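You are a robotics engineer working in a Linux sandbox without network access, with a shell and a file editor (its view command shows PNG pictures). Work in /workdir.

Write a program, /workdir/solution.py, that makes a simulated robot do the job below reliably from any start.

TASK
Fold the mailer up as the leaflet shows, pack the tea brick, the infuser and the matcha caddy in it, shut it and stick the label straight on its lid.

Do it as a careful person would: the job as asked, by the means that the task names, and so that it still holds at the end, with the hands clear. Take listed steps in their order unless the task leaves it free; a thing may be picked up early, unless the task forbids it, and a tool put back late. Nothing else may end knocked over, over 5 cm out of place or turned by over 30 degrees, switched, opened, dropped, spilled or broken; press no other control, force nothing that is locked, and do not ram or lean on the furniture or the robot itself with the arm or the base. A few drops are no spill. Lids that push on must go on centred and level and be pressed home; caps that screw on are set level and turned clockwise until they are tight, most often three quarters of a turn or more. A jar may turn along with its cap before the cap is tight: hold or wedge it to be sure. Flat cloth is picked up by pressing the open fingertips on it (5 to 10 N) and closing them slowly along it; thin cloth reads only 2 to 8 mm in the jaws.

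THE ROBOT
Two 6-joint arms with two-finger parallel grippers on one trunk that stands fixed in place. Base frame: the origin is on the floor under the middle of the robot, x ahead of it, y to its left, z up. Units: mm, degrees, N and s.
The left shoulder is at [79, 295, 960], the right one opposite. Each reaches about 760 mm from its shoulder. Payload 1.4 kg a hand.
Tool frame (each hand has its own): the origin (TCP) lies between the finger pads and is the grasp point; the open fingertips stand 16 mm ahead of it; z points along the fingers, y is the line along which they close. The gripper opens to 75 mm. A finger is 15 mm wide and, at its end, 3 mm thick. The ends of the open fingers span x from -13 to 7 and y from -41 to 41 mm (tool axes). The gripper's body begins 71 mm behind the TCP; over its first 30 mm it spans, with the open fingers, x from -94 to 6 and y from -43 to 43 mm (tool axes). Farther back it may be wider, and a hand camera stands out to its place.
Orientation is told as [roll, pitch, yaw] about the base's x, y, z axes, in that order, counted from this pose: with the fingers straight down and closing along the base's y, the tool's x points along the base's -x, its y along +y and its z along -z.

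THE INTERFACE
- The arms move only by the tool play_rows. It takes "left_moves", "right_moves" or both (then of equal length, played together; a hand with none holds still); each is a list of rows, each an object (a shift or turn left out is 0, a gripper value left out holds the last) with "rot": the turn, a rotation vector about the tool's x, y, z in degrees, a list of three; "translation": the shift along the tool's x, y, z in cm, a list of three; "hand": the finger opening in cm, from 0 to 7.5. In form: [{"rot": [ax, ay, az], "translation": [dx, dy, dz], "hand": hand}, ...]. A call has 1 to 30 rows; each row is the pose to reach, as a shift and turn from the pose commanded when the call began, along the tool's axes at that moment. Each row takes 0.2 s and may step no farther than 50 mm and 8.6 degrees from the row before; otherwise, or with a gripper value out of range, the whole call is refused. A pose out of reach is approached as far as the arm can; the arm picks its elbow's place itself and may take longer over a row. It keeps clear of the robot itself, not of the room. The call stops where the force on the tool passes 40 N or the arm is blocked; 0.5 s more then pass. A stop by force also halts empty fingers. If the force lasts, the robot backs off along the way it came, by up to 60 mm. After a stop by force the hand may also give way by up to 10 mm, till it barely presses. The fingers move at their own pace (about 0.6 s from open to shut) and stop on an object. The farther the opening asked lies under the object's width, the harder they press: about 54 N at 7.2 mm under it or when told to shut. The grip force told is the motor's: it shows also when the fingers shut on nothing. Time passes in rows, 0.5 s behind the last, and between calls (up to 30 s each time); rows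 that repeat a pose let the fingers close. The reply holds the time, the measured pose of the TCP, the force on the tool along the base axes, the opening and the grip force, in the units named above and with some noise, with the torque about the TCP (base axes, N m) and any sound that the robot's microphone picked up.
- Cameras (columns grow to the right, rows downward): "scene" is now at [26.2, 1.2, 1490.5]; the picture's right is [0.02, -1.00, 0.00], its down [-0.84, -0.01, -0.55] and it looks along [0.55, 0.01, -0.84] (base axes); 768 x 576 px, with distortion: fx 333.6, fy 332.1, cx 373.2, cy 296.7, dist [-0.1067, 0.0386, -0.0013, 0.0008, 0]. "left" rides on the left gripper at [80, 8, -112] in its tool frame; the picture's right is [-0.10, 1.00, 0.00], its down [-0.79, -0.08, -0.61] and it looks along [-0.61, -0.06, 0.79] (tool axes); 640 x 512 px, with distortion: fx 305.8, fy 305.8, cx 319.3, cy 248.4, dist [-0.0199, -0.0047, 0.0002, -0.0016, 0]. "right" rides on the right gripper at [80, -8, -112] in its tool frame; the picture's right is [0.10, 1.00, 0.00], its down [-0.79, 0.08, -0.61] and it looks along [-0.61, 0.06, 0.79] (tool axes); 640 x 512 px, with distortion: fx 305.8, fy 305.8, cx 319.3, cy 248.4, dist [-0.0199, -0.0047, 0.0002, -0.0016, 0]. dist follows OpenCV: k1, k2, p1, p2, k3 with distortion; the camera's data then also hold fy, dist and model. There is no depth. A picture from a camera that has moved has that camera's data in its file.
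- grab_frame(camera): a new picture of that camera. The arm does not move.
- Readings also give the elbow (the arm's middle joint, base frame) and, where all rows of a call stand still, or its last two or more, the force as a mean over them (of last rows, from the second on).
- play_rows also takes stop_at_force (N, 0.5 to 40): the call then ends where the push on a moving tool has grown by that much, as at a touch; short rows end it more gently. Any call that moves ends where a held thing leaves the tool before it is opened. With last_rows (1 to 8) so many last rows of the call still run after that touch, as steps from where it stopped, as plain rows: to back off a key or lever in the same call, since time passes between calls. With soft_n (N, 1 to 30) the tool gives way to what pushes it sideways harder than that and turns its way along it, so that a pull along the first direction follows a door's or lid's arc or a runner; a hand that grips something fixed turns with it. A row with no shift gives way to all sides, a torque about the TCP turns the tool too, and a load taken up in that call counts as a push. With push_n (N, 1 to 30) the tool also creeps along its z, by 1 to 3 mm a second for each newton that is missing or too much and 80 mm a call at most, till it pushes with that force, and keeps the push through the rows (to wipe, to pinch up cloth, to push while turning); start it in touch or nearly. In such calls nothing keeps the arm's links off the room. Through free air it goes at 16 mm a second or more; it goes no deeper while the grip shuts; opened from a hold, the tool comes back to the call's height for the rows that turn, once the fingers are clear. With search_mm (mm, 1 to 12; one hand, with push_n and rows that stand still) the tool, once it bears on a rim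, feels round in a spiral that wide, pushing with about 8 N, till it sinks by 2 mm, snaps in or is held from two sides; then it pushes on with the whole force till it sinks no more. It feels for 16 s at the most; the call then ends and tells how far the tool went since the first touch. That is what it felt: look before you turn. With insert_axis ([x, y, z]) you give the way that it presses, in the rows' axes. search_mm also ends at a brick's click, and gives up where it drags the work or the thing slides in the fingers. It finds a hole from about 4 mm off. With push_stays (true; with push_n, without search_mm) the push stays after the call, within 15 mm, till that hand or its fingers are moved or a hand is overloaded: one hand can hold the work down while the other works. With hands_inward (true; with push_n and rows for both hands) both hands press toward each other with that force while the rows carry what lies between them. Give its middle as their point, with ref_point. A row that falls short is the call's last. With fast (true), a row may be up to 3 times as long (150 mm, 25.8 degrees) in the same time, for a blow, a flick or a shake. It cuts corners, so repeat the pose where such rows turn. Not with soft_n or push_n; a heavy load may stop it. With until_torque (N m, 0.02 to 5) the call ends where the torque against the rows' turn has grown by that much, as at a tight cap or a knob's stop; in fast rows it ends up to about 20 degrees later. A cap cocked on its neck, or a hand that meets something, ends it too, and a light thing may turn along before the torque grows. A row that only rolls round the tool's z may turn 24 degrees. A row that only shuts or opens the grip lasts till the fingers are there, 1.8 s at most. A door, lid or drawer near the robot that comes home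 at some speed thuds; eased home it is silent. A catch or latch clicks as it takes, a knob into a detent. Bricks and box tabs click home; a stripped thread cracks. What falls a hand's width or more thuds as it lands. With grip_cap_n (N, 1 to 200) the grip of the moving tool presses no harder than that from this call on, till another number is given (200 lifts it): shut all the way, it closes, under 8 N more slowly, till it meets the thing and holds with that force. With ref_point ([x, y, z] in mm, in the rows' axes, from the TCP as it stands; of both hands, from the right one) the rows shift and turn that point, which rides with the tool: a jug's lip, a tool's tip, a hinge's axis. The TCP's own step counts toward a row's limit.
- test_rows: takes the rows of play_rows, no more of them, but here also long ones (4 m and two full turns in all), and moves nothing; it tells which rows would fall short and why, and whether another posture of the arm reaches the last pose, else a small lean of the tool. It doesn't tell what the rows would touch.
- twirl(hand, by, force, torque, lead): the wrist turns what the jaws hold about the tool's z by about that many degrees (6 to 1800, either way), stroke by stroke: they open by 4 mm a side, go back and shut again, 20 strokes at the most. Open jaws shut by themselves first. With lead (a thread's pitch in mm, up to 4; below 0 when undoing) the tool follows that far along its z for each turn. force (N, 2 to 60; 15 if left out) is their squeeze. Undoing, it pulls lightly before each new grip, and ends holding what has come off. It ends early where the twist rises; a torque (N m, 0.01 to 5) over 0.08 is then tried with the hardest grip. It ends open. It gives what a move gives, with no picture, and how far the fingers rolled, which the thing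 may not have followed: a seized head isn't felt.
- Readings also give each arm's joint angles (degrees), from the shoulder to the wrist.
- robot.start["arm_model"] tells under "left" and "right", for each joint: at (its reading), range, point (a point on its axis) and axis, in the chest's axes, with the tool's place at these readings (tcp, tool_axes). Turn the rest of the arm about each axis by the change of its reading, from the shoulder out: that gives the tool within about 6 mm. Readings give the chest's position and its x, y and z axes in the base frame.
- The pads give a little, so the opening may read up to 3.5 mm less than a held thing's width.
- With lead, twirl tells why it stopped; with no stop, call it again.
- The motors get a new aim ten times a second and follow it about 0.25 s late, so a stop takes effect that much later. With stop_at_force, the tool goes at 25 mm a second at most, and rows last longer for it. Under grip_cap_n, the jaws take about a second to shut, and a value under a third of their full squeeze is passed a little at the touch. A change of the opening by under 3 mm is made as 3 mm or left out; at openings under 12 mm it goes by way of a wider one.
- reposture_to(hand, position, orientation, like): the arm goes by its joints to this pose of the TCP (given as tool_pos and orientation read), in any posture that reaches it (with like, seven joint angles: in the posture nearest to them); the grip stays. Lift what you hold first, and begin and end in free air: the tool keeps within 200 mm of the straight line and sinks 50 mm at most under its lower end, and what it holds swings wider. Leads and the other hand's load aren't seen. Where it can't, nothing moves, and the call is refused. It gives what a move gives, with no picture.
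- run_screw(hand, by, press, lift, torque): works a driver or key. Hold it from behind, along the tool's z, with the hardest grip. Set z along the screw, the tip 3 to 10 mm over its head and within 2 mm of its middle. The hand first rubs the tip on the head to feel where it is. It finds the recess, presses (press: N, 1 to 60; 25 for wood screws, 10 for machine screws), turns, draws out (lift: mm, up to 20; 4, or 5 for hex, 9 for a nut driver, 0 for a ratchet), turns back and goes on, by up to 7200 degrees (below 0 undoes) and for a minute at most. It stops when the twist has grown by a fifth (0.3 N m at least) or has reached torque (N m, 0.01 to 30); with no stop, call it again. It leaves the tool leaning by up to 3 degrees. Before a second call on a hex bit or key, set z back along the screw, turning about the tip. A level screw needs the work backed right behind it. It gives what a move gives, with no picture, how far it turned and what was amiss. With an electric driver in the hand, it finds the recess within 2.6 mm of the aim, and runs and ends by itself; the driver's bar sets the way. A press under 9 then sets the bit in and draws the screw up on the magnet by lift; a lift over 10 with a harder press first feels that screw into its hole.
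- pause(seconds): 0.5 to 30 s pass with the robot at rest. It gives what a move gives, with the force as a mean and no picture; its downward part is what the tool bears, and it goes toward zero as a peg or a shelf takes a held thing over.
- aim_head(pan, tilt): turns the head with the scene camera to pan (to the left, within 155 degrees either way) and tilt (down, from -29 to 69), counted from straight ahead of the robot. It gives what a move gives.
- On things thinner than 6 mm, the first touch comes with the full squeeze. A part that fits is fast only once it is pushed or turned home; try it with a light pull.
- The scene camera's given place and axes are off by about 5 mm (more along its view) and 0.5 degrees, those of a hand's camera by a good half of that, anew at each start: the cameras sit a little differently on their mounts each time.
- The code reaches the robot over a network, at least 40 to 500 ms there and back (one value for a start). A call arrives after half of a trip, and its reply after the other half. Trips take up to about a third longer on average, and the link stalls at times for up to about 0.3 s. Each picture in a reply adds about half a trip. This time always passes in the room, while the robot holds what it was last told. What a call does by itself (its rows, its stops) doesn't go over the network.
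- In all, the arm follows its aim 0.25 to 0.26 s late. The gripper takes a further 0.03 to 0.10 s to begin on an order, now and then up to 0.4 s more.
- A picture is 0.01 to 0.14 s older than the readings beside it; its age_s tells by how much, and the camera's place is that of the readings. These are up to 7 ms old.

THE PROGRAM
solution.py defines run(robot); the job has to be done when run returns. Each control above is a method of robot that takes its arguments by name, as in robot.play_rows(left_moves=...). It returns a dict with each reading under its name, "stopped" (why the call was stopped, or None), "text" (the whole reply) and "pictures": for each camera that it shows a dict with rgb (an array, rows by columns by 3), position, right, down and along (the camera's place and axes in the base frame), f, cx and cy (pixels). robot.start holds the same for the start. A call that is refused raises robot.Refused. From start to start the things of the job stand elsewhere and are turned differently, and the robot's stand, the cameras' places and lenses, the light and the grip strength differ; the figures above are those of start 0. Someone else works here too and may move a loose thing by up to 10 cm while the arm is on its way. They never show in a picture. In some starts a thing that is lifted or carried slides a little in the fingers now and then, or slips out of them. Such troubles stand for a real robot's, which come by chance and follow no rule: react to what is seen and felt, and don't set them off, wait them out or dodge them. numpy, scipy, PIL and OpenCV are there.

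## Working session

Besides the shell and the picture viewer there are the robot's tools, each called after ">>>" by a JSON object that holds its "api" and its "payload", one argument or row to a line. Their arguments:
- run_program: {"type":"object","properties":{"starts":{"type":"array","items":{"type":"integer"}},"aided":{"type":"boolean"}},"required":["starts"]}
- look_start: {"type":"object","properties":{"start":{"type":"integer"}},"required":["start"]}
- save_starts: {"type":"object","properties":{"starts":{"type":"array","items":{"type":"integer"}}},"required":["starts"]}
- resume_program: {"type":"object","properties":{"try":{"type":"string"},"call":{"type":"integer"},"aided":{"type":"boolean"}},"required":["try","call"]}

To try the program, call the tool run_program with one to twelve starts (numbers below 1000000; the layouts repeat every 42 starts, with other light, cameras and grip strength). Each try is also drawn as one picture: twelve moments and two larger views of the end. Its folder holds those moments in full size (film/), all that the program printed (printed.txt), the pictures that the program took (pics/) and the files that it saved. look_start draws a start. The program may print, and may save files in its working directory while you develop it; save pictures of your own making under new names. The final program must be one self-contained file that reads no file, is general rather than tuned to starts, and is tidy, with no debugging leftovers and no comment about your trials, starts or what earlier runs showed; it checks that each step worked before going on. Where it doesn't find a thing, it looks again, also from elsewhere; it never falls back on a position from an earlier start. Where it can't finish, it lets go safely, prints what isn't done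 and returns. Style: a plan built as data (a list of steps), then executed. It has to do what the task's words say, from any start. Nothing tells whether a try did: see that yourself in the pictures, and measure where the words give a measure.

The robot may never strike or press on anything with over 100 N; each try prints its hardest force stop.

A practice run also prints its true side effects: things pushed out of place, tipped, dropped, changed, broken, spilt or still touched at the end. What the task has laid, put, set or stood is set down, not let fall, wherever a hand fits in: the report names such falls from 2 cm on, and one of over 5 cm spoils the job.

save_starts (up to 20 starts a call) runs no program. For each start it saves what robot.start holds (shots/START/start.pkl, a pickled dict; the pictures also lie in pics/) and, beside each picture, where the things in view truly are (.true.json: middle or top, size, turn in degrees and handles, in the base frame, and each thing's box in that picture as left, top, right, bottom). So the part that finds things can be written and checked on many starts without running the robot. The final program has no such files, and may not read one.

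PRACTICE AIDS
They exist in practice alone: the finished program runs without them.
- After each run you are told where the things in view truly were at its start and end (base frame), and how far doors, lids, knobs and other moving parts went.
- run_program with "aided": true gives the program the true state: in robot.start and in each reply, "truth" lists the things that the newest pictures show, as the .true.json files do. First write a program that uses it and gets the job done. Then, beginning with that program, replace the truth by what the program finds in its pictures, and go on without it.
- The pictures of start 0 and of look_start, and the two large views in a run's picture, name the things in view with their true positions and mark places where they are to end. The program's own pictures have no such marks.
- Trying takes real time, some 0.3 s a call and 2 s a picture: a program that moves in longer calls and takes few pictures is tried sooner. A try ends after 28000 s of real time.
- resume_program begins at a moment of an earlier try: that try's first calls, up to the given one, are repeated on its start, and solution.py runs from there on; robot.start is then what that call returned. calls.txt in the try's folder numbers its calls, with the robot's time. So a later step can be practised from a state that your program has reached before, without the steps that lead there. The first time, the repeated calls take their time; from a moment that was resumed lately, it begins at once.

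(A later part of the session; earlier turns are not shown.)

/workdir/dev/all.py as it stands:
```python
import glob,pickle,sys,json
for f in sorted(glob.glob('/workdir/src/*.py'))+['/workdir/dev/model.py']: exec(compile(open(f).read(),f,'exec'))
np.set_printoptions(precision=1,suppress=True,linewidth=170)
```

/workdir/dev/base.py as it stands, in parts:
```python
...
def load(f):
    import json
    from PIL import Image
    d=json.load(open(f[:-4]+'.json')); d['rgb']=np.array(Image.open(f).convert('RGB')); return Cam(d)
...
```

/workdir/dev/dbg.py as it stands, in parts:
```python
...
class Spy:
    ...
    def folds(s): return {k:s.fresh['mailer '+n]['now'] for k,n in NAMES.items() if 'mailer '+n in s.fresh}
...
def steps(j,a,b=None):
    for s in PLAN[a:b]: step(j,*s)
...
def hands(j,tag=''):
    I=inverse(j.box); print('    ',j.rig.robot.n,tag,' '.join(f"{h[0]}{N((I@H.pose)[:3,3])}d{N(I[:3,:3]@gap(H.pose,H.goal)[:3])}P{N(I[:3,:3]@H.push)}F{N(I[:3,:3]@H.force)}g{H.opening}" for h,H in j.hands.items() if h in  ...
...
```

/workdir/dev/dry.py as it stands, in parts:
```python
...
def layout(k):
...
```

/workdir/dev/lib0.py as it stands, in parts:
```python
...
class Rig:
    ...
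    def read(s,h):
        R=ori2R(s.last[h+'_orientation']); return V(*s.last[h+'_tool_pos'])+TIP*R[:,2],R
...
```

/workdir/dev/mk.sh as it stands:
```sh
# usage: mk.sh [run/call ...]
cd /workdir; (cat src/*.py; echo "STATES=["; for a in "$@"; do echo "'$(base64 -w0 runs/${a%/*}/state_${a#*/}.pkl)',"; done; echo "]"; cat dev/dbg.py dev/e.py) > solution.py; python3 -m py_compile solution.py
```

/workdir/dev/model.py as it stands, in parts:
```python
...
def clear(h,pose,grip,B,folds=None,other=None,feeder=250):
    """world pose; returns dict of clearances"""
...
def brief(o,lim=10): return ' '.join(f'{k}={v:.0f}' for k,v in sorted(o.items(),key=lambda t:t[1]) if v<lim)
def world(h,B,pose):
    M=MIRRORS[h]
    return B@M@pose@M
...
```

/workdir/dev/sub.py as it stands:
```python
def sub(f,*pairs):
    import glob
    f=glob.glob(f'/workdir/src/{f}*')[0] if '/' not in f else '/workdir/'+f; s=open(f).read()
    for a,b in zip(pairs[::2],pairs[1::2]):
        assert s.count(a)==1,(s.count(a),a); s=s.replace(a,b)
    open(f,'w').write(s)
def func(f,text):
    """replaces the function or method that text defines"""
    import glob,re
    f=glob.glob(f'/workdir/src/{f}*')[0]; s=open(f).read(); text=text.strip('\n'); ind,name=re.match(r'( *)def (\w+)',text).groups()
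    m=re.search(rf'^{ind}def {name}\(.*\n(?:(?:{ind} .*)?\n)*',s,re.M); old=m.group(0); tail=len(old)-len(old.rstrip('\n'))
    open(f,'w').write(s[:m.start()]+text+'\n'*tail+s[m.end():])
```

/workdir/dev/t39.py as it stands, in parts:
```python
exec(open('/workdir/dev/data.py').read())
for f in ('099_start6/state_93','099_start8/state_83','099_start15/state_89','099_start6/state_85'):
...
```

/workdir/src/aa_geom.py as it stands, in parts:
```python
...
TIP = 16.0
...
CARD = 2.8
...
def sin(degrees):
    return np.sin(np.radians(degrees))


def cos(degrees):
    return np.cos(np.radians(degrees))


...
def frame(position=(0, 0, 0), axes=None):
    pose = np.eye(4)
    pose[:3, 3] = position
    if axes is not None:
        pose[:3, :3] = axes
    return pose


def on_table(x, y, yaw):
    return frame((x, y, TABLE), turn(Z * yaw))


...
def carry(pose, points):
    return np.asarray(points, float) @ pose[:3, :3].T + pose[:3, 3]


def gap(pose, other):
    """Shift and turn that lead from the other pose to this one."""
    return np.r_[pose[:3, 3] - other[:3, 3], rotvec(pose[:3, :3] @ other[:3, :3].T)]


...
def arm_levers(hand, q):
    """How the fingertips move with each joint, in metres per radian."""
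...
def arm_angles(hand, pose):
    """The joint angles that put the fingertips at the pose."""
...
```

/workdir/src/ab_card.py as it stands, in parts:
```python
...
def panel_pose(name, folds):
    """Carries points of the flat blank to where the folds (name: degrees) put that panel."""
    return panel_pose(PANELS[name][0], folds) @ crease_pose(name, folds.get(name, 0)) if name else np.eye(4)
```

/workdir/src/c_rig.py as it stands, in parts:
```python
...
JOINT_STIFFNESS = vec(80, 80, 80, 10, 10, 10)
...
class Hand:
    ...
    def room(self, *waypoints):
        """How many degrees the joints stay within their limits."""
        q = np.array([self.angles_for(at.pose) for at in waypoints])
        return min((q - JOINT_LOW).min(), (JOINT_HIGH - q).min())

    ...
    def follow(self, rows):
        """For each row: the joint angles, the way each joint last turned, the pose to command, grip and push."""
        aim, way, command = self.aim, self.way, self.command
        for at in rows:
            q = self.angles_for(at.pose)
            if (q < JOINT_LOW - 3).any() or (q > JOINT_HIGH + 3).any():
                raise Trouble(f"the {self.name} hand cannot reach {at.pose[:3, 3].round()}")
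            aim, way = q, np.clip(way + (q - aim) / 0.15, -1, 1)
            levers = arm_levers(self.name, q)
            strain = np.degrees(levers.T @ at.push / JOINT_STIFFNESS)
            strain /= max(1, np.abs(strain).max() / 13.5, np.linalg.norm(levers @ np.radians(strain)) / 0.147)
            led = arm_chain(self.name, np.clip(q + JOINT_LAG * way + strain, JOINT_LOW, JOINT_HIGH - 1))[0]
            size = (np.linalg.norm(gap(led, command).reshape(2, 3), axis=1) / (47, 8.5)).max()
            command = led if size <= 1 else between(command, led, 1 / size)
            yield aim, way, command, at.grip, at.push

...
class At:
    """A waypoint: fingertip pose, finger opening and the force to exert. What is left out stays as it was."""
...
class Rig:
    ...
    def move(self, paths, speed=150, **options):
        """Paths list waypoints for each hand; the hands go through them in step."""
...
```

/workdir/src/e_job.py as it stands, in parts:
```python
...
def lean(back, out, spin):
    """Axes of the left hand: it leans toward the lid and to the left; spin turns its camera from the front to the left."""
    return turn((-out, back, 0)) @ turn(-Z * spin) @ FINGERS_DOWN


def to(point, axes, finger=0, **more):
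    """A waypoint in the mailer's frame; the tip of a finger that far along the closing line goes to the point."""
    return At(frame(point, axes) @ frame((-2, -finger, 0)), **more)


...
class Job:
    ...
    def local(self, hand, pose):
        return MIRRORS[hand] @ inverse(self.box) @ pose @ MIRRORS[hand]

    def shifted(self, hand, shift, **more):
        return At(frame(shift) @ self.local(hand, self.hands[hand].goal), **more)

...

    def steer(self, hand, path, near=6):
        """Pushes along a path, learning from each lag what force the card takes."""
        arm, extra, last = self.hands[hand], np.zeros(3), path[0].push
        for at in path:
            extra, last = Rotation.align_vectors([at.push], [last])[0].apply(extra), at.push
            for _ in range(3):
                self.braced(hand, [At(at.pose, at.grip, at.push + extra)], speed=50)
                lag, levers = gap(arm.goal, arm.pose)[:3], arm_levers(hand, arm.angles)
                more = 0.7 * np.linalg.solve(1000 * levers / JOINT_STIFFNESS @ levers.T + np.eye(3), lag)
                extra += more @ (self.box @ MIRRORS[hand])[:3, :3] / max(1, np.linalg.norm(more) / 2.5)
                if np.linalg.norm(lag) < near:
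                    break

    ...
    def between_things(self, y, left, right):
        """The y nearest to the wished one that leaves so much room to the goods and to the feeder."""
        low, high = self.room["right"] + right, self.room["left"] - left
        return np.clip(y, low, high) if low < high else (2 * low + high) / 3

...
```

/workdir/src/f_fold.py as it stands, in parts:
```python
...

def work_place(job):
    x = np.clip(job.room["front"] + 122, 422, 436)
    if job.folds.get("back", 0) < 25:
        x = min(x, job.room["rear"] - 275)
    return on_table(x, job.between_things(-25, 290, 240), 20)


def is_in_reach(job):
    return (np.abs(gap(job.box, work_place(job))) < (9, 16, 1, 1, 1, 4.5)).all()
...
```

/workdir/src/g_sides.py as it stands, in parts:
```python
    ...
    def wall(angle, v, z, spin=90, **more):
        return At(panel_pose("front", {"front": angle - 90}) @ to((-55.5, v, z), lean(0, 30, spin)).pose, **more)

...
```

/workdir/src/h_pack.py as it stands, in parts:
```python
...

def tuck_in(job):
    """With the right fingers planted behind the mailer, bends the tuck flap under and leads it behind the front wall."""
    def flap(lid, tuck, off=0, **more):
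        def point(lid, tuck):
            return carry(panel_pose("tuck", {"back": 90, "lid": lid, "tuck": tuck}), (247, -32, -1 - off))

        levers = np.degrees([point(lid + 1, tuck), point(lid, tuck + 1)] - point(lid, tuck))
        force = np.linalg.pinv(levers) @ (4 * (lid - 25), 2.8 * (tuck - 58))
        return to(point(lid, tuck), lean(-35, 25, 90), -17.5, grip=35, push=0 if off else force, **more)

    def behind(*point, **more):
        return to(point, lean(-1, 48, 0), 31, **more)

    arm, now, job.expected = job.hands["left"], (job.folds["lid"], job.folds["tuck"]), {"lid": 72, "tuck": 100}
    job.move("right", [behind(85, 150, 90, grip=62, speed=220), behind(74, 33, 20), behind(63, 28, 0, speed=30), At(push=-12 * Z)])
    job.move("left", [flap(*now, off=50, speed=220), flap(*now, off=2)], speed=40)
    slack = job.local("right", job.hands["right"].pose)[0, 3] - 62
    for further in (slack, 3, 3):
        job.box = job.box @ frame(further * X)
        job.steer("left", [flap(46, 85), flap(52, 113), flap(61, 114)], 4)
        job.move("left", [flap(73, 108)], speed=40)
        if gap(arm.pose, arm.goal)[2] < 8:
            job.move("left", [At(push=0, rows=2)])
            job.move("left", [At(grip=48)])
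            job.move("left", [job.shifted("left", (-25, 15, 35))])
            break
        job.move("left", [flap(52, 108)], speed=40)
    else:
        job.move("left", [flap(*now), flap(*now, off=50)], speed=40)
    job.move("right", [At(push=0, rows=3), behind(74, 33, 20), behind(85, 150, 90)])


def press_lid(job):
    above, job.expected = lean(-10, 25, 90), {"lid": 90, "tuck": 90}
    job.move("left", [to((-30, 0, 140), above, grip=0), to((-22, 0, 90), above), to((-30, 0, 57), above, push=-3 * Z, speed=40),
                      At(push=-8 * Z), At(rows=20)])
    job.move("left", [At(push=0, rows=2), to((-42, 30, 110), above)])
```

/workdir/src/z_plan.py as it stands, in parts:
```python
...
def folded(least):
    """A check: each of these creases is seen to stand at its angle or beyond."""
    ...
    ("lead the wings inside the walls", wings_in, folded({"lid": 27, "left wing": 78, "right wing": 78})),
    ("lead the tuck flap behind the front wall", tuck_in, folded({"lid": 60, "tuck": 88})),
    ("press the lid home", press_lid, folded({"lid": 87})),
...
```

View /tmp/a.png

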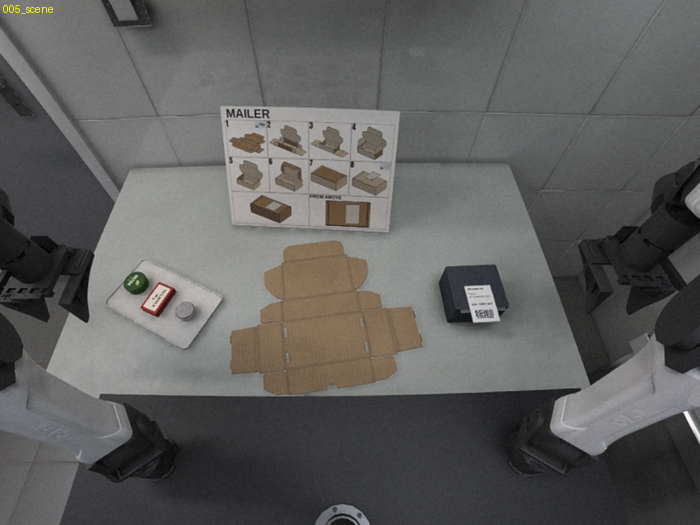

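```bash
cd /workdir && cat > dev/rooms2.py <<'E'
import pickle,glob
R=pickle.load(open('/workdir/dev/rooms.pkl','rb'))
for d in sorted(glob.glob('/workdir/runs/*_start*')):
    k=int(d.split('start')[-1])%42
    if k in R or int(d.split('/')[-1][:3])<99: continue
    try: S=pickle.load(open(d+'/state_5.pkl','rb'))
    except Exception: continue
    R[k]=dict(T=S['all'],room=S['job']['room'])
pickle.dump(R,open('/workdir/dev/rooms.pkl','wb'))
print([(k,int(r['room']['rear']),*([int(t['centre'][0]-96-r['room']['rear']),int(t['centre'][1]-r['T']['mailer']['centre'][1]),int(t['yaw']+90),int(t['centre'][0]-r['T']['mailer']['centre'][0])] if (t:=r['T'].get('mailer leaflet')) else [])) for k,r in sorted(R.items())])
E
python3 dev/rooms2.py; cat > dev/t40.py <<'E'
__name__='x'; exec(open('/workdir/dev/dry.py').read())
A,B=4,6
def one(a):
    global work_place
    work_place=lambda job:on_table(*a); o=layout(18); w={}
    for s in o:
        for k,v in o[s][1].items():
            if v<6 and k[2]!='stretch': kk=(k[0][0]+k[0].split(':')[1],k[1],k[2]); w[kk]=round(v-3*(k[2][0]=='J'))
    return f"{a} "+' '.join(f'{k[0]}{k[1]}.{k[2]}={v}' for k,v in sorted(w.items(),key=lambda t:t[1])[:6])
for a in [(x,y,w) for x,w in ((384,20),(365,20),(346,20),(360,35),(380,45),(400,55)) for y in (10,)]: print(one(a))
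E
python3 dev/t40.py; grep -n "job.move\|job.hold\|let_go" src/f_fold.py | sed -n 2,17p | cut -c1-60
```

```text
[(0, 771), (1, 695), (2, 787), (3, 659), (4, 779), (5, 699), (6, 835), (7, 767), (8, 743), (9, 759), (10, 735), (11, 803), (12, 651), (13, 691), (14, 679), (15, 735), (16, 663), (17, 631), (18, 599), (19, 615)]
(384, 10, 20) 
(365, 10, 20) 
(346, 10, 20) 
(360, 10, 35) l126l.J4=-17 l127l.J4=-11 p104l.strain5=5
(380, 10, 45) l126l.J4=-20 l127l.J4=-16 p104l.strain5=5
(400, 10, 55) l126l.J4=-22 l127l.J4=-20 h84r.J6=-10 l89r.J6=-7 l127l.plate=2 p104l.strain5=5
101:    job.move("left", [At(frame(60 * Z) @ start.pose, 75,
102:    job.move("left", [rolled(0, 69, grip=52, rows=6)], g
103:    job.move("left", [At(push=-Z * np.clip(41 - np.linal
104:    job.move("left", [rolled(12, 67, rows=3), At(rows=5)
106:    job.move("left", [At(grip=75, push=0, rows=3)], grip
107:    job.let_go("left")
117:    job.hold("right", (-88, 50), axes, 10)
122:    job.move("left", [At(frame((-10, 50, 30)) @ at, 50, 
124:    job.move("right", [At(push=0, rows=3), to((-88, 50, 
126:    job.move("left", [wing(25, 22), wing(50, 14), wing(7
127:    job.move("left", [wing(75, 6), wing(55, 12), At(grip
128:    job.let_go("right")
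144:    job.hold("right", (32, 32), lean(-3, 30, 90), 21)
145:    job.move("left", [arc(40, 90, -30, 0, grip=35, speed
149:    job.let_go("right")
159:    job.hold("right", (-14, 135), lean(-8, 28, -5), 18)
```

```bash
cd /workdir && sed -i 's/^for a in .*/for a in [(x,y,w) for x,w in ((322,19),(332,16),(332,24),(340,20)) for y in (-60,10,105)]: print(one(a))/' dev/t40.py && python3 dev/t40.py | cut -c1-130; grep -A3 "NOTE" runs/103_start18/log.txt | head -3 | cut -c1-260; awk '$1>=47&&$1<=53' runs/103_start18/trace.txt | cut -c1-100
```

```text
(322, -60, 19) h84r.plate=-14 l124r.plate=-14 l126l.J4=0 p101l.plate=1 p104l.strain5=6
(322, 10, 19) h84r.plate=-14 l124r.plate=-14 p101l.plate=1
(322, 105, 19) h84r.plate=-14 l124r.plate=-14 l126l.J6=-7 p101l.plate=1 l126l.J5=2 l127l.J5=2
(332, -60, 16) h84r.plate=-6 l124r.plate=-6 p104l.strain5=6
(332, 10, 16) h84r.plate=-6 l124r.plate=-6
(332, 105, 16) l126l.J6=-22 h84r.plate=-6 l124r.plate=-6 l127l.J6=-1 p104l.strain4=6
(332, -60, 24) l126l.J4=-4 h84r.plate=0 l124r.plate=0 l127l.J4=0 p104l.strain5=5
(332, 10, 24) l126l.J4=-4 h84r.plate=0 l124r.plate=0 l127l.J4=2 p104l.strain5=6
(332, 105, 24) h84r.plate=0 l124r.plate=0
(340, -60, 20) h84r.plate=5 l124r.plate=5 p104l.strain5=6
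(340, 10, 20) h84r.plate=5 l124r.plate=5
(340, 105, 20) l126l.J5=2 l127l.J5=3 h84r.plate=5 l124r.plate=5
   NOTE 47 ["left hand out of reach, approached as far as the arm can: row 18 (row 18: the arm would meet the robot's body; short by 12.0 mm and 2.0 degrees)"]
   NOTE 49 ["left hand out of reach, approached as far as the arm can: row 1 (row 1: the arm would meet the robot's body; short by 16.0 mm and 3.0 degrees)"]
   NOTE 51 ["left hand out of reach, approached as far as the arm can: row 1 (row 1: the arm would meet the robot's body; short by 26.0 mm and 5.0 degrees)"]
48 prise_front l(-75,31,4)d(0,0,1)F(0,0,0)g74
50 prise_front l(-75,31,3)d(0,0,0)F(1,0,1)g74
52 prise_front l(-75,31,4)d(0,0,0)F(-1,0,0)g74
```

```bash
cd /workdir && cat > dev/t36.py <<'E'
exec(open('/workdir/dev/data.py').read())
out=[]
for f in glob.glob('runs/0[6-9]*/state_*.pkl')+glob.glob('runs/1*/state_*.pkl'):
    S=pickle.load(open(f,'rb'))
    for h,H in S['hands'].items(): out.append((np.abs(arm_angles(h,H['command'])-H['angles']),f[5:-4].replace('_start','s').replace('state_',''),h[0]))
for k in range(1,6): print(k+1,[(round(o[0][k],1),o[1],o[2]) for o in sorted(out,key=lambda t:-t[0][k])[:5]])
E
python3 dev/t36.py | sed 's/np.float64//g'; grep -h -B1 "STOPPED left" runs/103_start{1,2,13}/trace.txt | cut -c1-150 | head -8; grep -h "blocked" runs/103_start7/log.txt | head -2 | cut -c1-250; grep -o "e1[0-9]F" runs/103_*/trace.txt | sort | uniq -c | awk '{print $2}' | sed 's/.*://' | sort | uniq -c;  grep -h "e1[1-9]F" runs/103_*/trace.txt | awk '{print $2}' | sort | uniq -c
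```

```text
381 tuck_in>steer>braced l(6,-37,141)d(36,-5,51)P(0,0,-7)e14F(-6,5,18)g35 r(62,-11,20)d(2,-4,-4)P(0,0,-12)e7F(0,-1,14)g60
   STOPPED left (-87,51,-119,14,24,-1) (-1,6,4,17,-4,-4)
--
55 prise_front l(-71,31,17)d(-9,3,-4)P(0,0,-24)e12F(-4,0,24)g52
   STOPPED left (0,10,-28,8,-21,0) (-5,-18,34,-32,18,-8)
--
367 tuck_in>steer>braced l(4,-38,138)d(33,-6,48)P(1,-2,-15)e15F(-6,7,25)g36 r(56,-11,21)d(1,-4,-2)P(-1,1,-12)e8F(-4,-4,14)g61
   STOPPED left (-107,59,-127,14,28,-3) (-1,8,5,17,-12,-5)
   NOTE 90 ['stopped in row 1 (right hand): the arm was blocked (hand on something outside); the commanded pose is now the measured one']
Trouble trying to fold the front wall up: stopped in row 1 (right hand): the arm was blocked (hand on something outside); the commanded pose is now the measured one
      9 e10F
      8 e11F
      8 e12F
      6 e13F
      7 e14F
      4 e15F
      2 e16F
      3 e17F
      2 crease_back>bear
      9 prise_front
     65 tuck_in>steer>bracedTraceback (most recent call last):
  File "/workdir/dev/t36.py", line 4, in <module>
    S=pickle.load(open(f,'rb'))
EOFError: Ran out of input
```

```bash
cd /workdir && cat > dev/t36.py <<'E'
exec(open('/workdir/dev/data.py').read())
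out=[]
for f in glob.glob('runs/0[6-9]*/state_*.pkl')+glob.glob('runs/1*/state_*.pkl'):
    try: S=pickle.load(open(f,'rb'))
    except EOFError: continue
    for h,H in S['hands'].items():
        g=np.linalg.norm(gap(H['command']@frame(-TIP*Z),H['reading']@frame(-TIP*Z)).reshape(2,3),axis=1)
        out.append((round(g[0]),round(g[1]),np.round(arm_angles(h,H['command'])-H['angles']).astype(int).tolist(),f[5:-4].replace('_start','s').replace('state_',''),h[0]))
for h in 'lr':
    for o in sorted([o for o in out if o[4]==h and not o[3].startswith('099')],reverse=True)[:6]: print(o)
E
python3 dev/t36.py; awk '$1>=83&&$1<=91' runs/103_start7/calls.txt | tr '\n' ';'; awk '$1>=106&&$1<=124' runs/103_start7/trace.txt | grep -o "r(.*" | tr '\n' ' ' | sed 's/d([^)]*)//g;s/g0//g'
```

```text
(167, 32, [0, 8, 5, 17, -12, -5], '103s6/360', 'l')
(166, 32, [0, 8, 5, 17, -12, -5], '103s4/362', 'l')
(162, 31, [-1, 8, 4, 17, -10, -5], '103s2/464', 'l')
(162, 31, [-1, 8, 4, 16, -13, -5], '103s7/491', 'l')
(158, 31, [-1, 8, 4, 15, -14, -5], '103s13/368', 'l')
(157, 30, [0, 8, 4, 16, -13, -5], '103s6/338', 'l')
(137, 19, [1, 9, 5, 4, -5, 1], '080s6/148', 'r')
(133, 20, [1, 9, 5, 5, -6, 1], '080s6/107', 'r')
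(125, 18, [-1, 9, 5, 4, 3, -1], '100s7/218', 'r')
(123, 24, [1, 7, 5, 10, -7, 2], '085s3/55', 'r')
(122, 25, [1, 7, 5, 10, -7, 2], '085s3/67', 'r')
(114, 22, [0, 7, 5, 8, -7, 2], '085s3/57', 'r')
83 161.9 s play_rows;84 165.0 s play_rows;85 166.3 s play_rows;86 167.4 s play_rows;87 168.2 s play_rows;88 169.3 s play_rows;89 170.4 s play_rows;90 171.8 s play_rows;91 172.7 s reposture_to;r(-18,-113,2)P(-3,-2,-5)e4F(2,1,5) r(-10,-109,101)F(-1,0,-3) r(-292,-508,193)F(-4,6,-2)g75 r(27,-35,0)P(0,0,-14)e6F(5,1,16) r(23,-35,-3)P(0,0,-21)e8F(-1,0,22) r(23,-35,-4)P(0,0,-21)e8F(-2,0,22) r(22,-34,-4)P(-3,0,-21)e8F(5,1,21) r(21,-34,-4)P(-2,0,-21)e8F(-1,-1,22) r(22,-34,-4)P(-1,0,-21)e8F(1,0,23) r(22,-34,-4)P(-1,0,-21)e8F(-3,0,23) r(22,-35,-4)P(-1,0,-21)e8F(-2,0,23) r(22,-35,-4)P(-1,0,-21)e8F(2,0,22) r(22,-35,-4)P(-2,-1,-21)e8F(6,2,23) r(22,-36,-4)P(-2,-1,-21)e8F(-1,0,21) r(22,-36,-4)P(-2,-1,-21)e8F(-1,0,22) r(23,-37,-4)P(-2,-1,-21)e8F(1,0,20) r(23,-36,-4)P(0,0,-21)e8F(1,0,23) 
```

```bash
cd /workdir && cat > dev/t41.py <<'E'
exec(open('/workdir/dev/data.py').read())
def arc(angle): return to((-55.5 - 43 * cos(angle), 34, 1.4 + 43 * sin(angle)), lean(-35, 30 + angle / 14, 90), -17.5).pose
for L in ((-3,30,90),(4,30,90),(9,30,90)):
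    o={}; G=[]
    for b in ((445,105,20),(445,66,19),(422,-60,16),(413,-25,24),(413,60,24)):
        B=on_table(*b); p=world('right',B,to((32,32,CARD),lean(*L)).pose); Lv=arm_levers('right',arm_angles('right',p)); G.append(round(1000*np.linalg.norm(Lv@(Lv.T@(B[:3,:3]@(-4,0,-21))/JOINT_STIFFNESS))))
        for q in (p,world('right',B,to((20,47,70),lean(*L)).pose),world('right',B,to((-13,170,110),lean(*L)).pose)):
          for a in (40,140):
            for k,v in clear('right',q,0,B,{'back':46,'front':15},(B@arc(a),35),235).items(): o[k]=min(o.get(k,99),v)
    print(L,G,brief(o,20))
E
python3 dev/t41.py
```

```text
(-3, 30, 90) [162, 156, 129, 129, 148] base/fa=-1 J3=5 J6=11 arm=16 back/fb=18
(4, 30, 90) [114, 128, 109, 109, 126] J3=-53 base/fa=-1 J4=5 J6=13 back/slide=15 lid/slide=17 arm=18 right wing/body=19
(9, 30, 90) [73, 96, 97, 98, 106] J3=-90 J4=-7 base/fa=-1 lid/slide=12 back/slide=12 right wing/body=16
```

```bash
cd /workdir && sed -i 's/for L in .*/for P,L in (((24,36),(-3,30,90)),((24,36),(2,30,90)),((24,36),(3,33,90)),((24,36),(5,35,90))):/; s/(32,32,CARD)/(*P,CARD)/; s/(20,47,70)/(P[0]-12,P[1]+15,70)/; s/(-13,170,110)/(P[0]-45,170,110)/; s/print(L,/print(P,L,/' dev/t41.py && python3 dev/t41.py
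```

```text
(24, 36) (-3, 30, 90) [161, 154, 126, 127, 146] base/fa=-0 J6=11 J3=17 arm=18
(24, 36) (2, 30, 90) [136, 138, 112, 113, 130] J3=-24 base/fa=-0 J6=10 J4=13 back/slide=20 arm=20
(24, 36) (3, 33, 90) [135, 137, 110, 111, 129] J3=-26 base/fa=-0 J6=8 J4=11 back/slide=19
(24, 36) (5, 35, 90) [126, 132, 106, 106, 125] J3=-37 base/fa=-0 J4=3 J6=9 back/slide=17 right back ear/body=19
```

```bash
cd /workdir && cat > /tmp/e.py <<'E'
exec(open('/workdir/dev/sub.py').read())
func('f_','''
def work_place(job):
    """While the blank is flat it has to fit between the table's edge and the leaflet."""
    y = job.between_things(-25, 290, 240)
    if job.folds.get("back", 0) < 25:
        return on_table(min(np.clip(job.room["front"] + 122, 422, 436), max(job.room["rear"] - 272, 349)), y, 20)
    return on_table(np.interp(y, (20, 105), (429, 408)), y, 20)
''')
sub('f_','(32, 32), lean(-3, 30, 90), 21','(29, 34), lean(1, 30, 90), 21')
sub('c_rig','/ 0.147)','/ 0.135)')
sub('e_','def steer(self, hand, path, near=6):','def steer(self, hand, path):','np.linalg.norm(lag) < near','np.linalg.norm(lag) < 6')
func('h_','''
def tuck_in(job):
    """With the right fingers planted behind the mailer, bends the tuck flap under and leads it behind the front wall."""
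    def flap(lid, tuck, off=0, **more):
        def point(lid, tuck):
            return carry(panel_pose("tuck", {"back": 90, "lid": lid, "tuck": tuck}), (247, -32, -1 - off))

        levers = np.degrees([point(lid + 1, tuck), point(lid, tuck + 1)] - point(lid, tuck))
        force = np.linalg.pinv(levers) @ (4 * (lid - 25), 2.4 * (tuck - 60))
        return to(point(lid, tuck), lean(-35, 25, 90), -20, grip=40, push=0 if off else force, **more)

    def behind(*point, **more):
        return to(point, lean(-1, 48, 0), 31, **more)

    arm, now, job.expected = job.hands["left"], (job.folds["lid"] - 3, job.folds["tuck"]), {"lid": 72, "tuck": 100}
    job.move("right", [behind(85, 150, 90, grip=62, speed=220), behind(74, 33, 20), behind(63, 28, 0, speed=30), At(push=-12 * Z),
                       At(push=(-2.5, 0, -12))])
    job.move("left", [flap(*now, off=50, speed=220), flap(*now, off=2)], speed=40)
    for further in (job.local("right", job.hands["right"].pose)[0, 3] - 61, 3, 3):
        job.box = job.box @ frame(further * X)
        job.move("left", [flap(48, 98), flap(53, 113)], speed=40)
        job.move("left", [flap(62, 114)], speed=40)
        job.move("left", [flap(74, 107)], speed=40)
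        if gap(arm.pose, arm.goal)[2] < 10:
            job.move("left", [At(push=0, rows=2)])
            job.move("left", [At(grip=53)])
            job.move("left", [job.shifted("left", (-25, 15, 35))])
            break
    else:
        job.move("left", [flap(53, 105), flap(*now), flap(*now, off=50)], speed=40)
    job.move("right", [At(push=0, rows=3), behind(74, 33, 20), behind(85, 150, 90)])
''')
sub('h_','''    above, job.expected = lean(-10, 25, 90)''','''    if job.folds["lid"] < 58:
        tuck_in(job)
    above, job.expected = lean(-10, 25, 90)''')
sub('z_','folded({"lid": 60, "tuck": 88})','folded({"lid": 62})')
E
python3 /tmp/e.py; python3 dev/dry.py 4 8 2>&1 | cut -c1-120; cat > dev/e.py <<'E'
ATTEMPTS=1
PEEK=[('tuck_in',('scene',))]
def go(j): steps(j,18,19)
E
sh dev/mk.sh 103_start6/294
```

```text
4 prise_front 23s
     prise_front:105 l stretch 40@2 42@14 43@4 44@0 45@1 
     prise_front:105 l strain5 12@3 12@14 12@17 12@18 12@19 11@0 +8
     prise_front:105 l strain4 13@8 12@6 11@7 11@11 11@15 10@5 
5 lift_lid 40s
6 crease_front 27s
     hold:84 r stretch 32@8 37@6 41@15 43@7 46@11 
     crease_front:146 l plate 1@8 6@6 
     crease_front:148 r stretch 32@8 37@6 41@15 43@7 46@11 
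     crease_front:149 r stretch 32@8 37@6 41@15 43@7 46@11 
     let_go:89 r stretch 32@8 37@6 41@15 43@7 46@11 
7 crease_back 40s
     crease_back:164 l strain4 22@1 22@2 22@3 22@4 22@9 22@14 +14
     crease_back:165 l strain4 16@0 16@1 16@2 16@3 16@4 16@9 +14
```

```bash
cd /workdir; cat mk.sh; cat e.py; cat dbg.py; wc src/*.py; cat s; cat tk
```

```text
  132   584  4145 src/aa_geom.py
   47   315  2370 src/ab_card.py
  115   700  5668 src/b_camera.py
   99   584  5128 src/bb_fit.py
  122   769  5590 src/bc_things.py
  232  1203 10798 src/c_rig.py
  149   947  7787 src/e_job.py
  166  1025  8466 src/f_fold.py
  114   831  6474 src/g_sides.py
  141   880  7291 src/h_pack.py
   60   375  2948 src/i_label.py
   62   307  2552 src/z_plan.py
 1439  8520 69217 totalcat: mk.sh: No such file or directory
cat: e.py: No such file or directory
cat: dbg.py: No such file or directory
cat: s: No such file or directory
cat: tk: No such file or directory
```

```bash
cd /workdir; cat src/h_pack.py; cat src/z_plan.py
```

```text
# ---------------------------------------------------------------- packing

# name: width in the jaws, spin and roll of the hand over the mailer, and the fingertips' way down into it
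GOODS = {"tea brick": (46, 0, 11, [(0, -30, 78), (0, -38, 20), (0, -51, 16), (0, -51, 11)]),
         "infuser": (44, 83, 2, [(-9, 12, 80), (-12, 9, 18), (-15, -1, 14), (-15, -1, 10)]),
         "matcha caddy": (55, 90, -15, [(6, 44, 82), (14, 47, 46), (19, 47, 22), (20, 39, 19), (20, 39, 14.5)])}


def lean_lid_back(job):
    def lid(angle, **more):
        return to(carry(panel_pose("lid", {"back": 89, "lid": angle}), (190, 55, CARD + 2)), lean(-45, 20, 0), **more)

    clamp(job, "left", 33)
    carry_to(job, "left", job.between_things(25, 190, 195), 0)
    job.expected = {"lid": -18}
    job.move("right", [lid(25, grip=0), lid(0), lid(-43, push=(1.5, 0, -1), speed=80), At(rows=10), lid(-10, push=0), lid(20)])
    unclamp(job, "left")


def is_packed(job, name):
    job.inspect()
    place, score = seek_thing(job.rig.look("scene"), name, job.box @ frame(CARD * Z), 70)
    return score > 0.4 and (np.abs(carry(inverse(job.box), place[:3, 3])) < (38, 68, 9)).all()


def pack(job, name):
    width, spin, roll, way = GOODS[name]
    arm, place = job.hands["left"], job.find("left", name)
    grasp = max((place @ frame(axes=turn(Z * heading)) @ to((0, 0, 7), lean(-25, 0, 0)).pose
                 for heading in range(0, 360, 180 if THINGS[name][2] else 10)), key=lambda pose: arm.room(At(pose)))
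    job.rig.move({"left": [At(frame(50 * Z) @ grasp), At(grasp, speed=80)]})
    job.rig.move({"left": [At(grip=width - 9)]})
    require(abs(arm.opening - width + 1.5) < 4, f"the {name} is not in the fingers")
    job.taken["left"] = grasp
    job.rig.move({"left": [At(frame(36 * Z) @ grasp, speed=80)]})
    job.sight(["right"])
    axes = turn(-Z * spin) @ turn(-X * roll) @ lean(-25, 0, 0)
    job.move("left", [to((-15, 150, 50), turn(Z * spin / 4) @ axes), to((-15, 145, 82), turn(Z * spin / 4) @ axes), to(way[0], axes)])
    require(arm.opening > width - 5.5, f"the {name} has slipped out")
    job.move("left", [to(point, axes) for point in way[1:]], speed=60)
    require(gap(arm.pose, arm.goal)[2] < 10, f"the {name} does not go down to the floor")
    job.move("left", [At(grip=width + 6)])
    del job.taken["left"]
    job.move("left", [job.shifted("left", (-5, 8, 70), speed=80), job.shifted("left", (-20, 100, 100))])


# ---------------------------------------------------------------- shutting the lid


def crease_flap(job, hand, name, point, slant, bent, eased):
    """Takes a flap of the lid by its edge and leads lid and flap to two pairs of angles in turn."""
    def held(lid, angle, out=0):
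        return by_edge(panel_pose(name, {"back": 89, "lid": lid, name: angle}), point, slant, out)

    flap = name.replace("left", hand)
    job.folds.setdefault(flap, 0)
    clamp(job, OTHER[hand], 33)
    job.sight([hand])
    first, job.expected = (job.folds["lid"], job.folds[flap]), {"lid": -14, flap: eased[1]}
    near = held(*first)
    near.pose[:3, :3] = held(first[0], max(first[1], 12)).pose[:3, :3]
    job.move(hand, [At(near.pose @ frame(-60 * Z), 45, speed=220), near, At(grip=0, rows=5)])
    require(job.hands[hand].opening > 0.5, f"the {flap} is not in the fingers")
    for start, end, rows in ((first, bent, 15), (bent, eased, 1)):
        job.move(hand, [held(*angles) for angles in np.linspace(start, end, 5)[1:]] + [At(rows=rows)], speed=90)
    job.move(hand, [At(grip=30)])
    job.move(hand, [held(*eased, 60)])


def fold_wing(job, hand):
    """Bends a wing halfway, then squeezes it against the lid so that it stays square to it."""
    def astride(v, behind, ahead, **more):
        middle = panel_pose("lid", {"back": 89, "lid": -14}) @ frame((ahead - behind) / 2 * Z)
        return by_edge(middle, (172, v), 35, grip=ahead + behind, **more)

    crease_flap(job, hand, "left wing", (183, 113), 33, (-28, 112), (-14, 60))
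    job.expected[f"{hand} wing"] = 94
    job.move(hand, [astride(135, 20, 29, speed=150), astride(105, 20, 29, speed=150), astride(76, 18, 29), astride(60, 7, 24),
                    astride(50, 7, 15), astride(47, 7, 6.5), At(rows=25)], speed=50)
    job.move(hand, [astride(50, 12, 55, rows=4)])
    job.move(hand, [astride(135, 12, 55)])
    unclamp(job, OTHER[hand])


def fold_tuck(job):
    crease_flap(job, "left", "tuck", (245, 42), 49, (-45, 110), (-5, 58))
    unclamp(job, "right")


def wings_in(job):
    """Presses on the tuck flap beside its crease, slowly, since a quick or level push would shove the mailer away."""
    def ridge(lid, **more):
        return to(carry(panel_pose("tuck", {**job.folds, "lid": lid}), (229, 0, 0)), lean(-3, 35, 0), **more)

    lid, job.expected = job.folds["lid"], {"lid": 42}
    job.move("left", [At(frame((0, v, 20)) @ ridge(lid).pose, 0, speed=220) for v in (130, 0)] + [ridge(lid)], speed=60)
    job.move("left", [ridge(angle, push=-1.5 * Z) for angle in np.linspace(lid, 72, 6)[1:]] + [At(rows=15)], speed=15)
    job.move("left", [ridge(45, push=0), ridge(25), At(frame((0, 130, 10)) @ ridge(25).pose)])


def tuck_in(job):
    """With the right fingers planted behind the mailer, bends the tuck flap under and leads it behind the front wall."""
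    def flap(lid, tuck, off=0, **more):
        def point(lid, tuck):
            return carry(panel_pose("tuck", {"back": 90, "lid": lid, "tuck": tuck}), (247, -32, -1 - off))

        levers = np.degrees([point(lid + 1, tuck), point(lid, tuck + 1)] - point(lid, tuck))
        force = np.linalg.pinv(levers) @ (4 * (lid - 25), 2.4 * (tuck - 60))
        return to(point(lid, tuck), lean(-35, 25, 90), -20, grip=40, push=0 if off else force, **more)

    def behind(*point, **more):
        return to(point, lean(-1, 48, 0), 31, **more)

    arm, now, job.expected = job.hands["left"], (job.folds["lid"] - 3, job.folds["tuck"]), {"lid": 72, "tuck": 100}
    job.move("right", [behind(85, 150, 90, grip=62, speed=220), behind(74, 33, 20), behind(63, 28, 0, speed=30), At(push=-12 * Z),
                       At(push=(-2.5, 0, -12))])
    job.move("left", [flap(*now, off=50, speed=220), flap(*now, off=2)], speed=40)
    for further in (job.local("right", job.hands["right"].pose)[0, 3] - 61, 3, 3):
        job.box = job.box @ frame(further * X)
        job.move("left", [flap(48, 98), flap(53, 113)], speed=40)
        job.move("left", [flap(62, 114)], speed=40)
        job.move("left", [flap(74, 107)], speed=40)
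        if gap(arm.pose, arm.goal)[2] < 10:
            job.move("left", [At(push=0, rows=2)])
            job.move("left", [At(grip=53)])
            job.move("left", [job.shifted("left", (-25, 15, 35))])
            break
    else:
        job.move("left", [flap(53, 105), flap(*now), flap(*now, off=50)], speed=40)
    job.move("right", [At(push=0, rows=3), behind(74, 33, 20), behind(85, 150, 90)])


def press_lid(job):
    if job.folds["lid"] < 58:
        tuck_in(job)
    above, job.expected = lean(-10, 25, 90), {"lid": 90, "tuck": 90}
    job.move("left", [to((-30, 0, 140), above, grip=0), to((-22, 0, 90), above), to((-30, 0, 57), above, push=-3 * Z, speed=40),
                      At(push=-8 * Z), At(rows=20)])
    job.move("left", [At(push=0, rows=2), to((-42, 30, 110), above)])


# ---------------------------------------------------------------- the plan


def folded(least):
    """A check: each of these creases is seen to stand at its angle or beyond."""
    def check(job, *_):
        job.inspect()
        return all(job.folds.get(name, 0) / angle >= 1 for name, angle in least.items())

    return check


# Each step: what it is for, what does it, what tells that it is done, and the details given to both.
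PLAN = [
    ("find the things", survey, is_surveyed),
    ("slide the blank within reach", bring_in_reach, is_in_reach),
    *((f"calibrate the {hand} arm", calibrate, is_calibrated, hand) for hand in HANDS),
    ("prise the front wall off the table", prise_front, folded({"front": 15})),
    ("lift the lid off the table", lift_lid, folded({"back": 30})),
    ("fold the front wall up", crease_front, folded({"front": 60})),
    ("fold the back wall up", crease_back, folded({"back": 87})),
    *((f"roll the {hand} wall over its ears", fold_side, is_locked, hand) for hand in HANDS),
    ("lean the lid back", lean_lid_back, folded({"lid": -10})),
    *((f"pack the {name}", pack, is_packed, name) for name in GOODS),
    *((f"fold the {hand} wing", fold_wing, folded({f"{hand} wing": 83}), hand) for hand in HANDS[::-1]),
    ("fold the tuck flap", fold_tuck, folded({"tuck": 48})),
    ("lead the wings inside the walls", wings_in, folded({"lid": 27, "left wing": 78, "right wing": 78})),
    ("lead the tuck flap behind the front wall", tuck_in, folded({"lid": 62})),
    ("press the lid home", press_lid, folded({"lid": 87})),
    ("stick the label on", stick_label, is_labelled),
]
ATTEMPTS = 5


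def carry_out(job, title, action, check, *details):
    """Tries a step till its check passes, backing off after each trouble. Tells whether it worked."""
    def guarded(function):
        try:
            return function(job, *details)
        except troubles as trouble:
            print(f"Trouble trying to {title}: {trouble}")
        for _ in range(ATTEMPTS):
            with contextlib.suppress(*troubles):
                return job.withdraw()

    troubles = Trouble, job.rig.robot.Refused
    for _ in range(ATTEMPTS):
        guarded(action)
        if guarded(check):
            return True
    return False


def run(robot):
    job = Job(Rig(robot))
    left_over = list(itertools.dropwhile(lambda step: carry_out(job, *step), PLAN))
    if left_over:
        print("Not done:", "; ".join(title for title, *_ in left_over))
    else:
        print("The mailer is packed, shut and labelled.")
```

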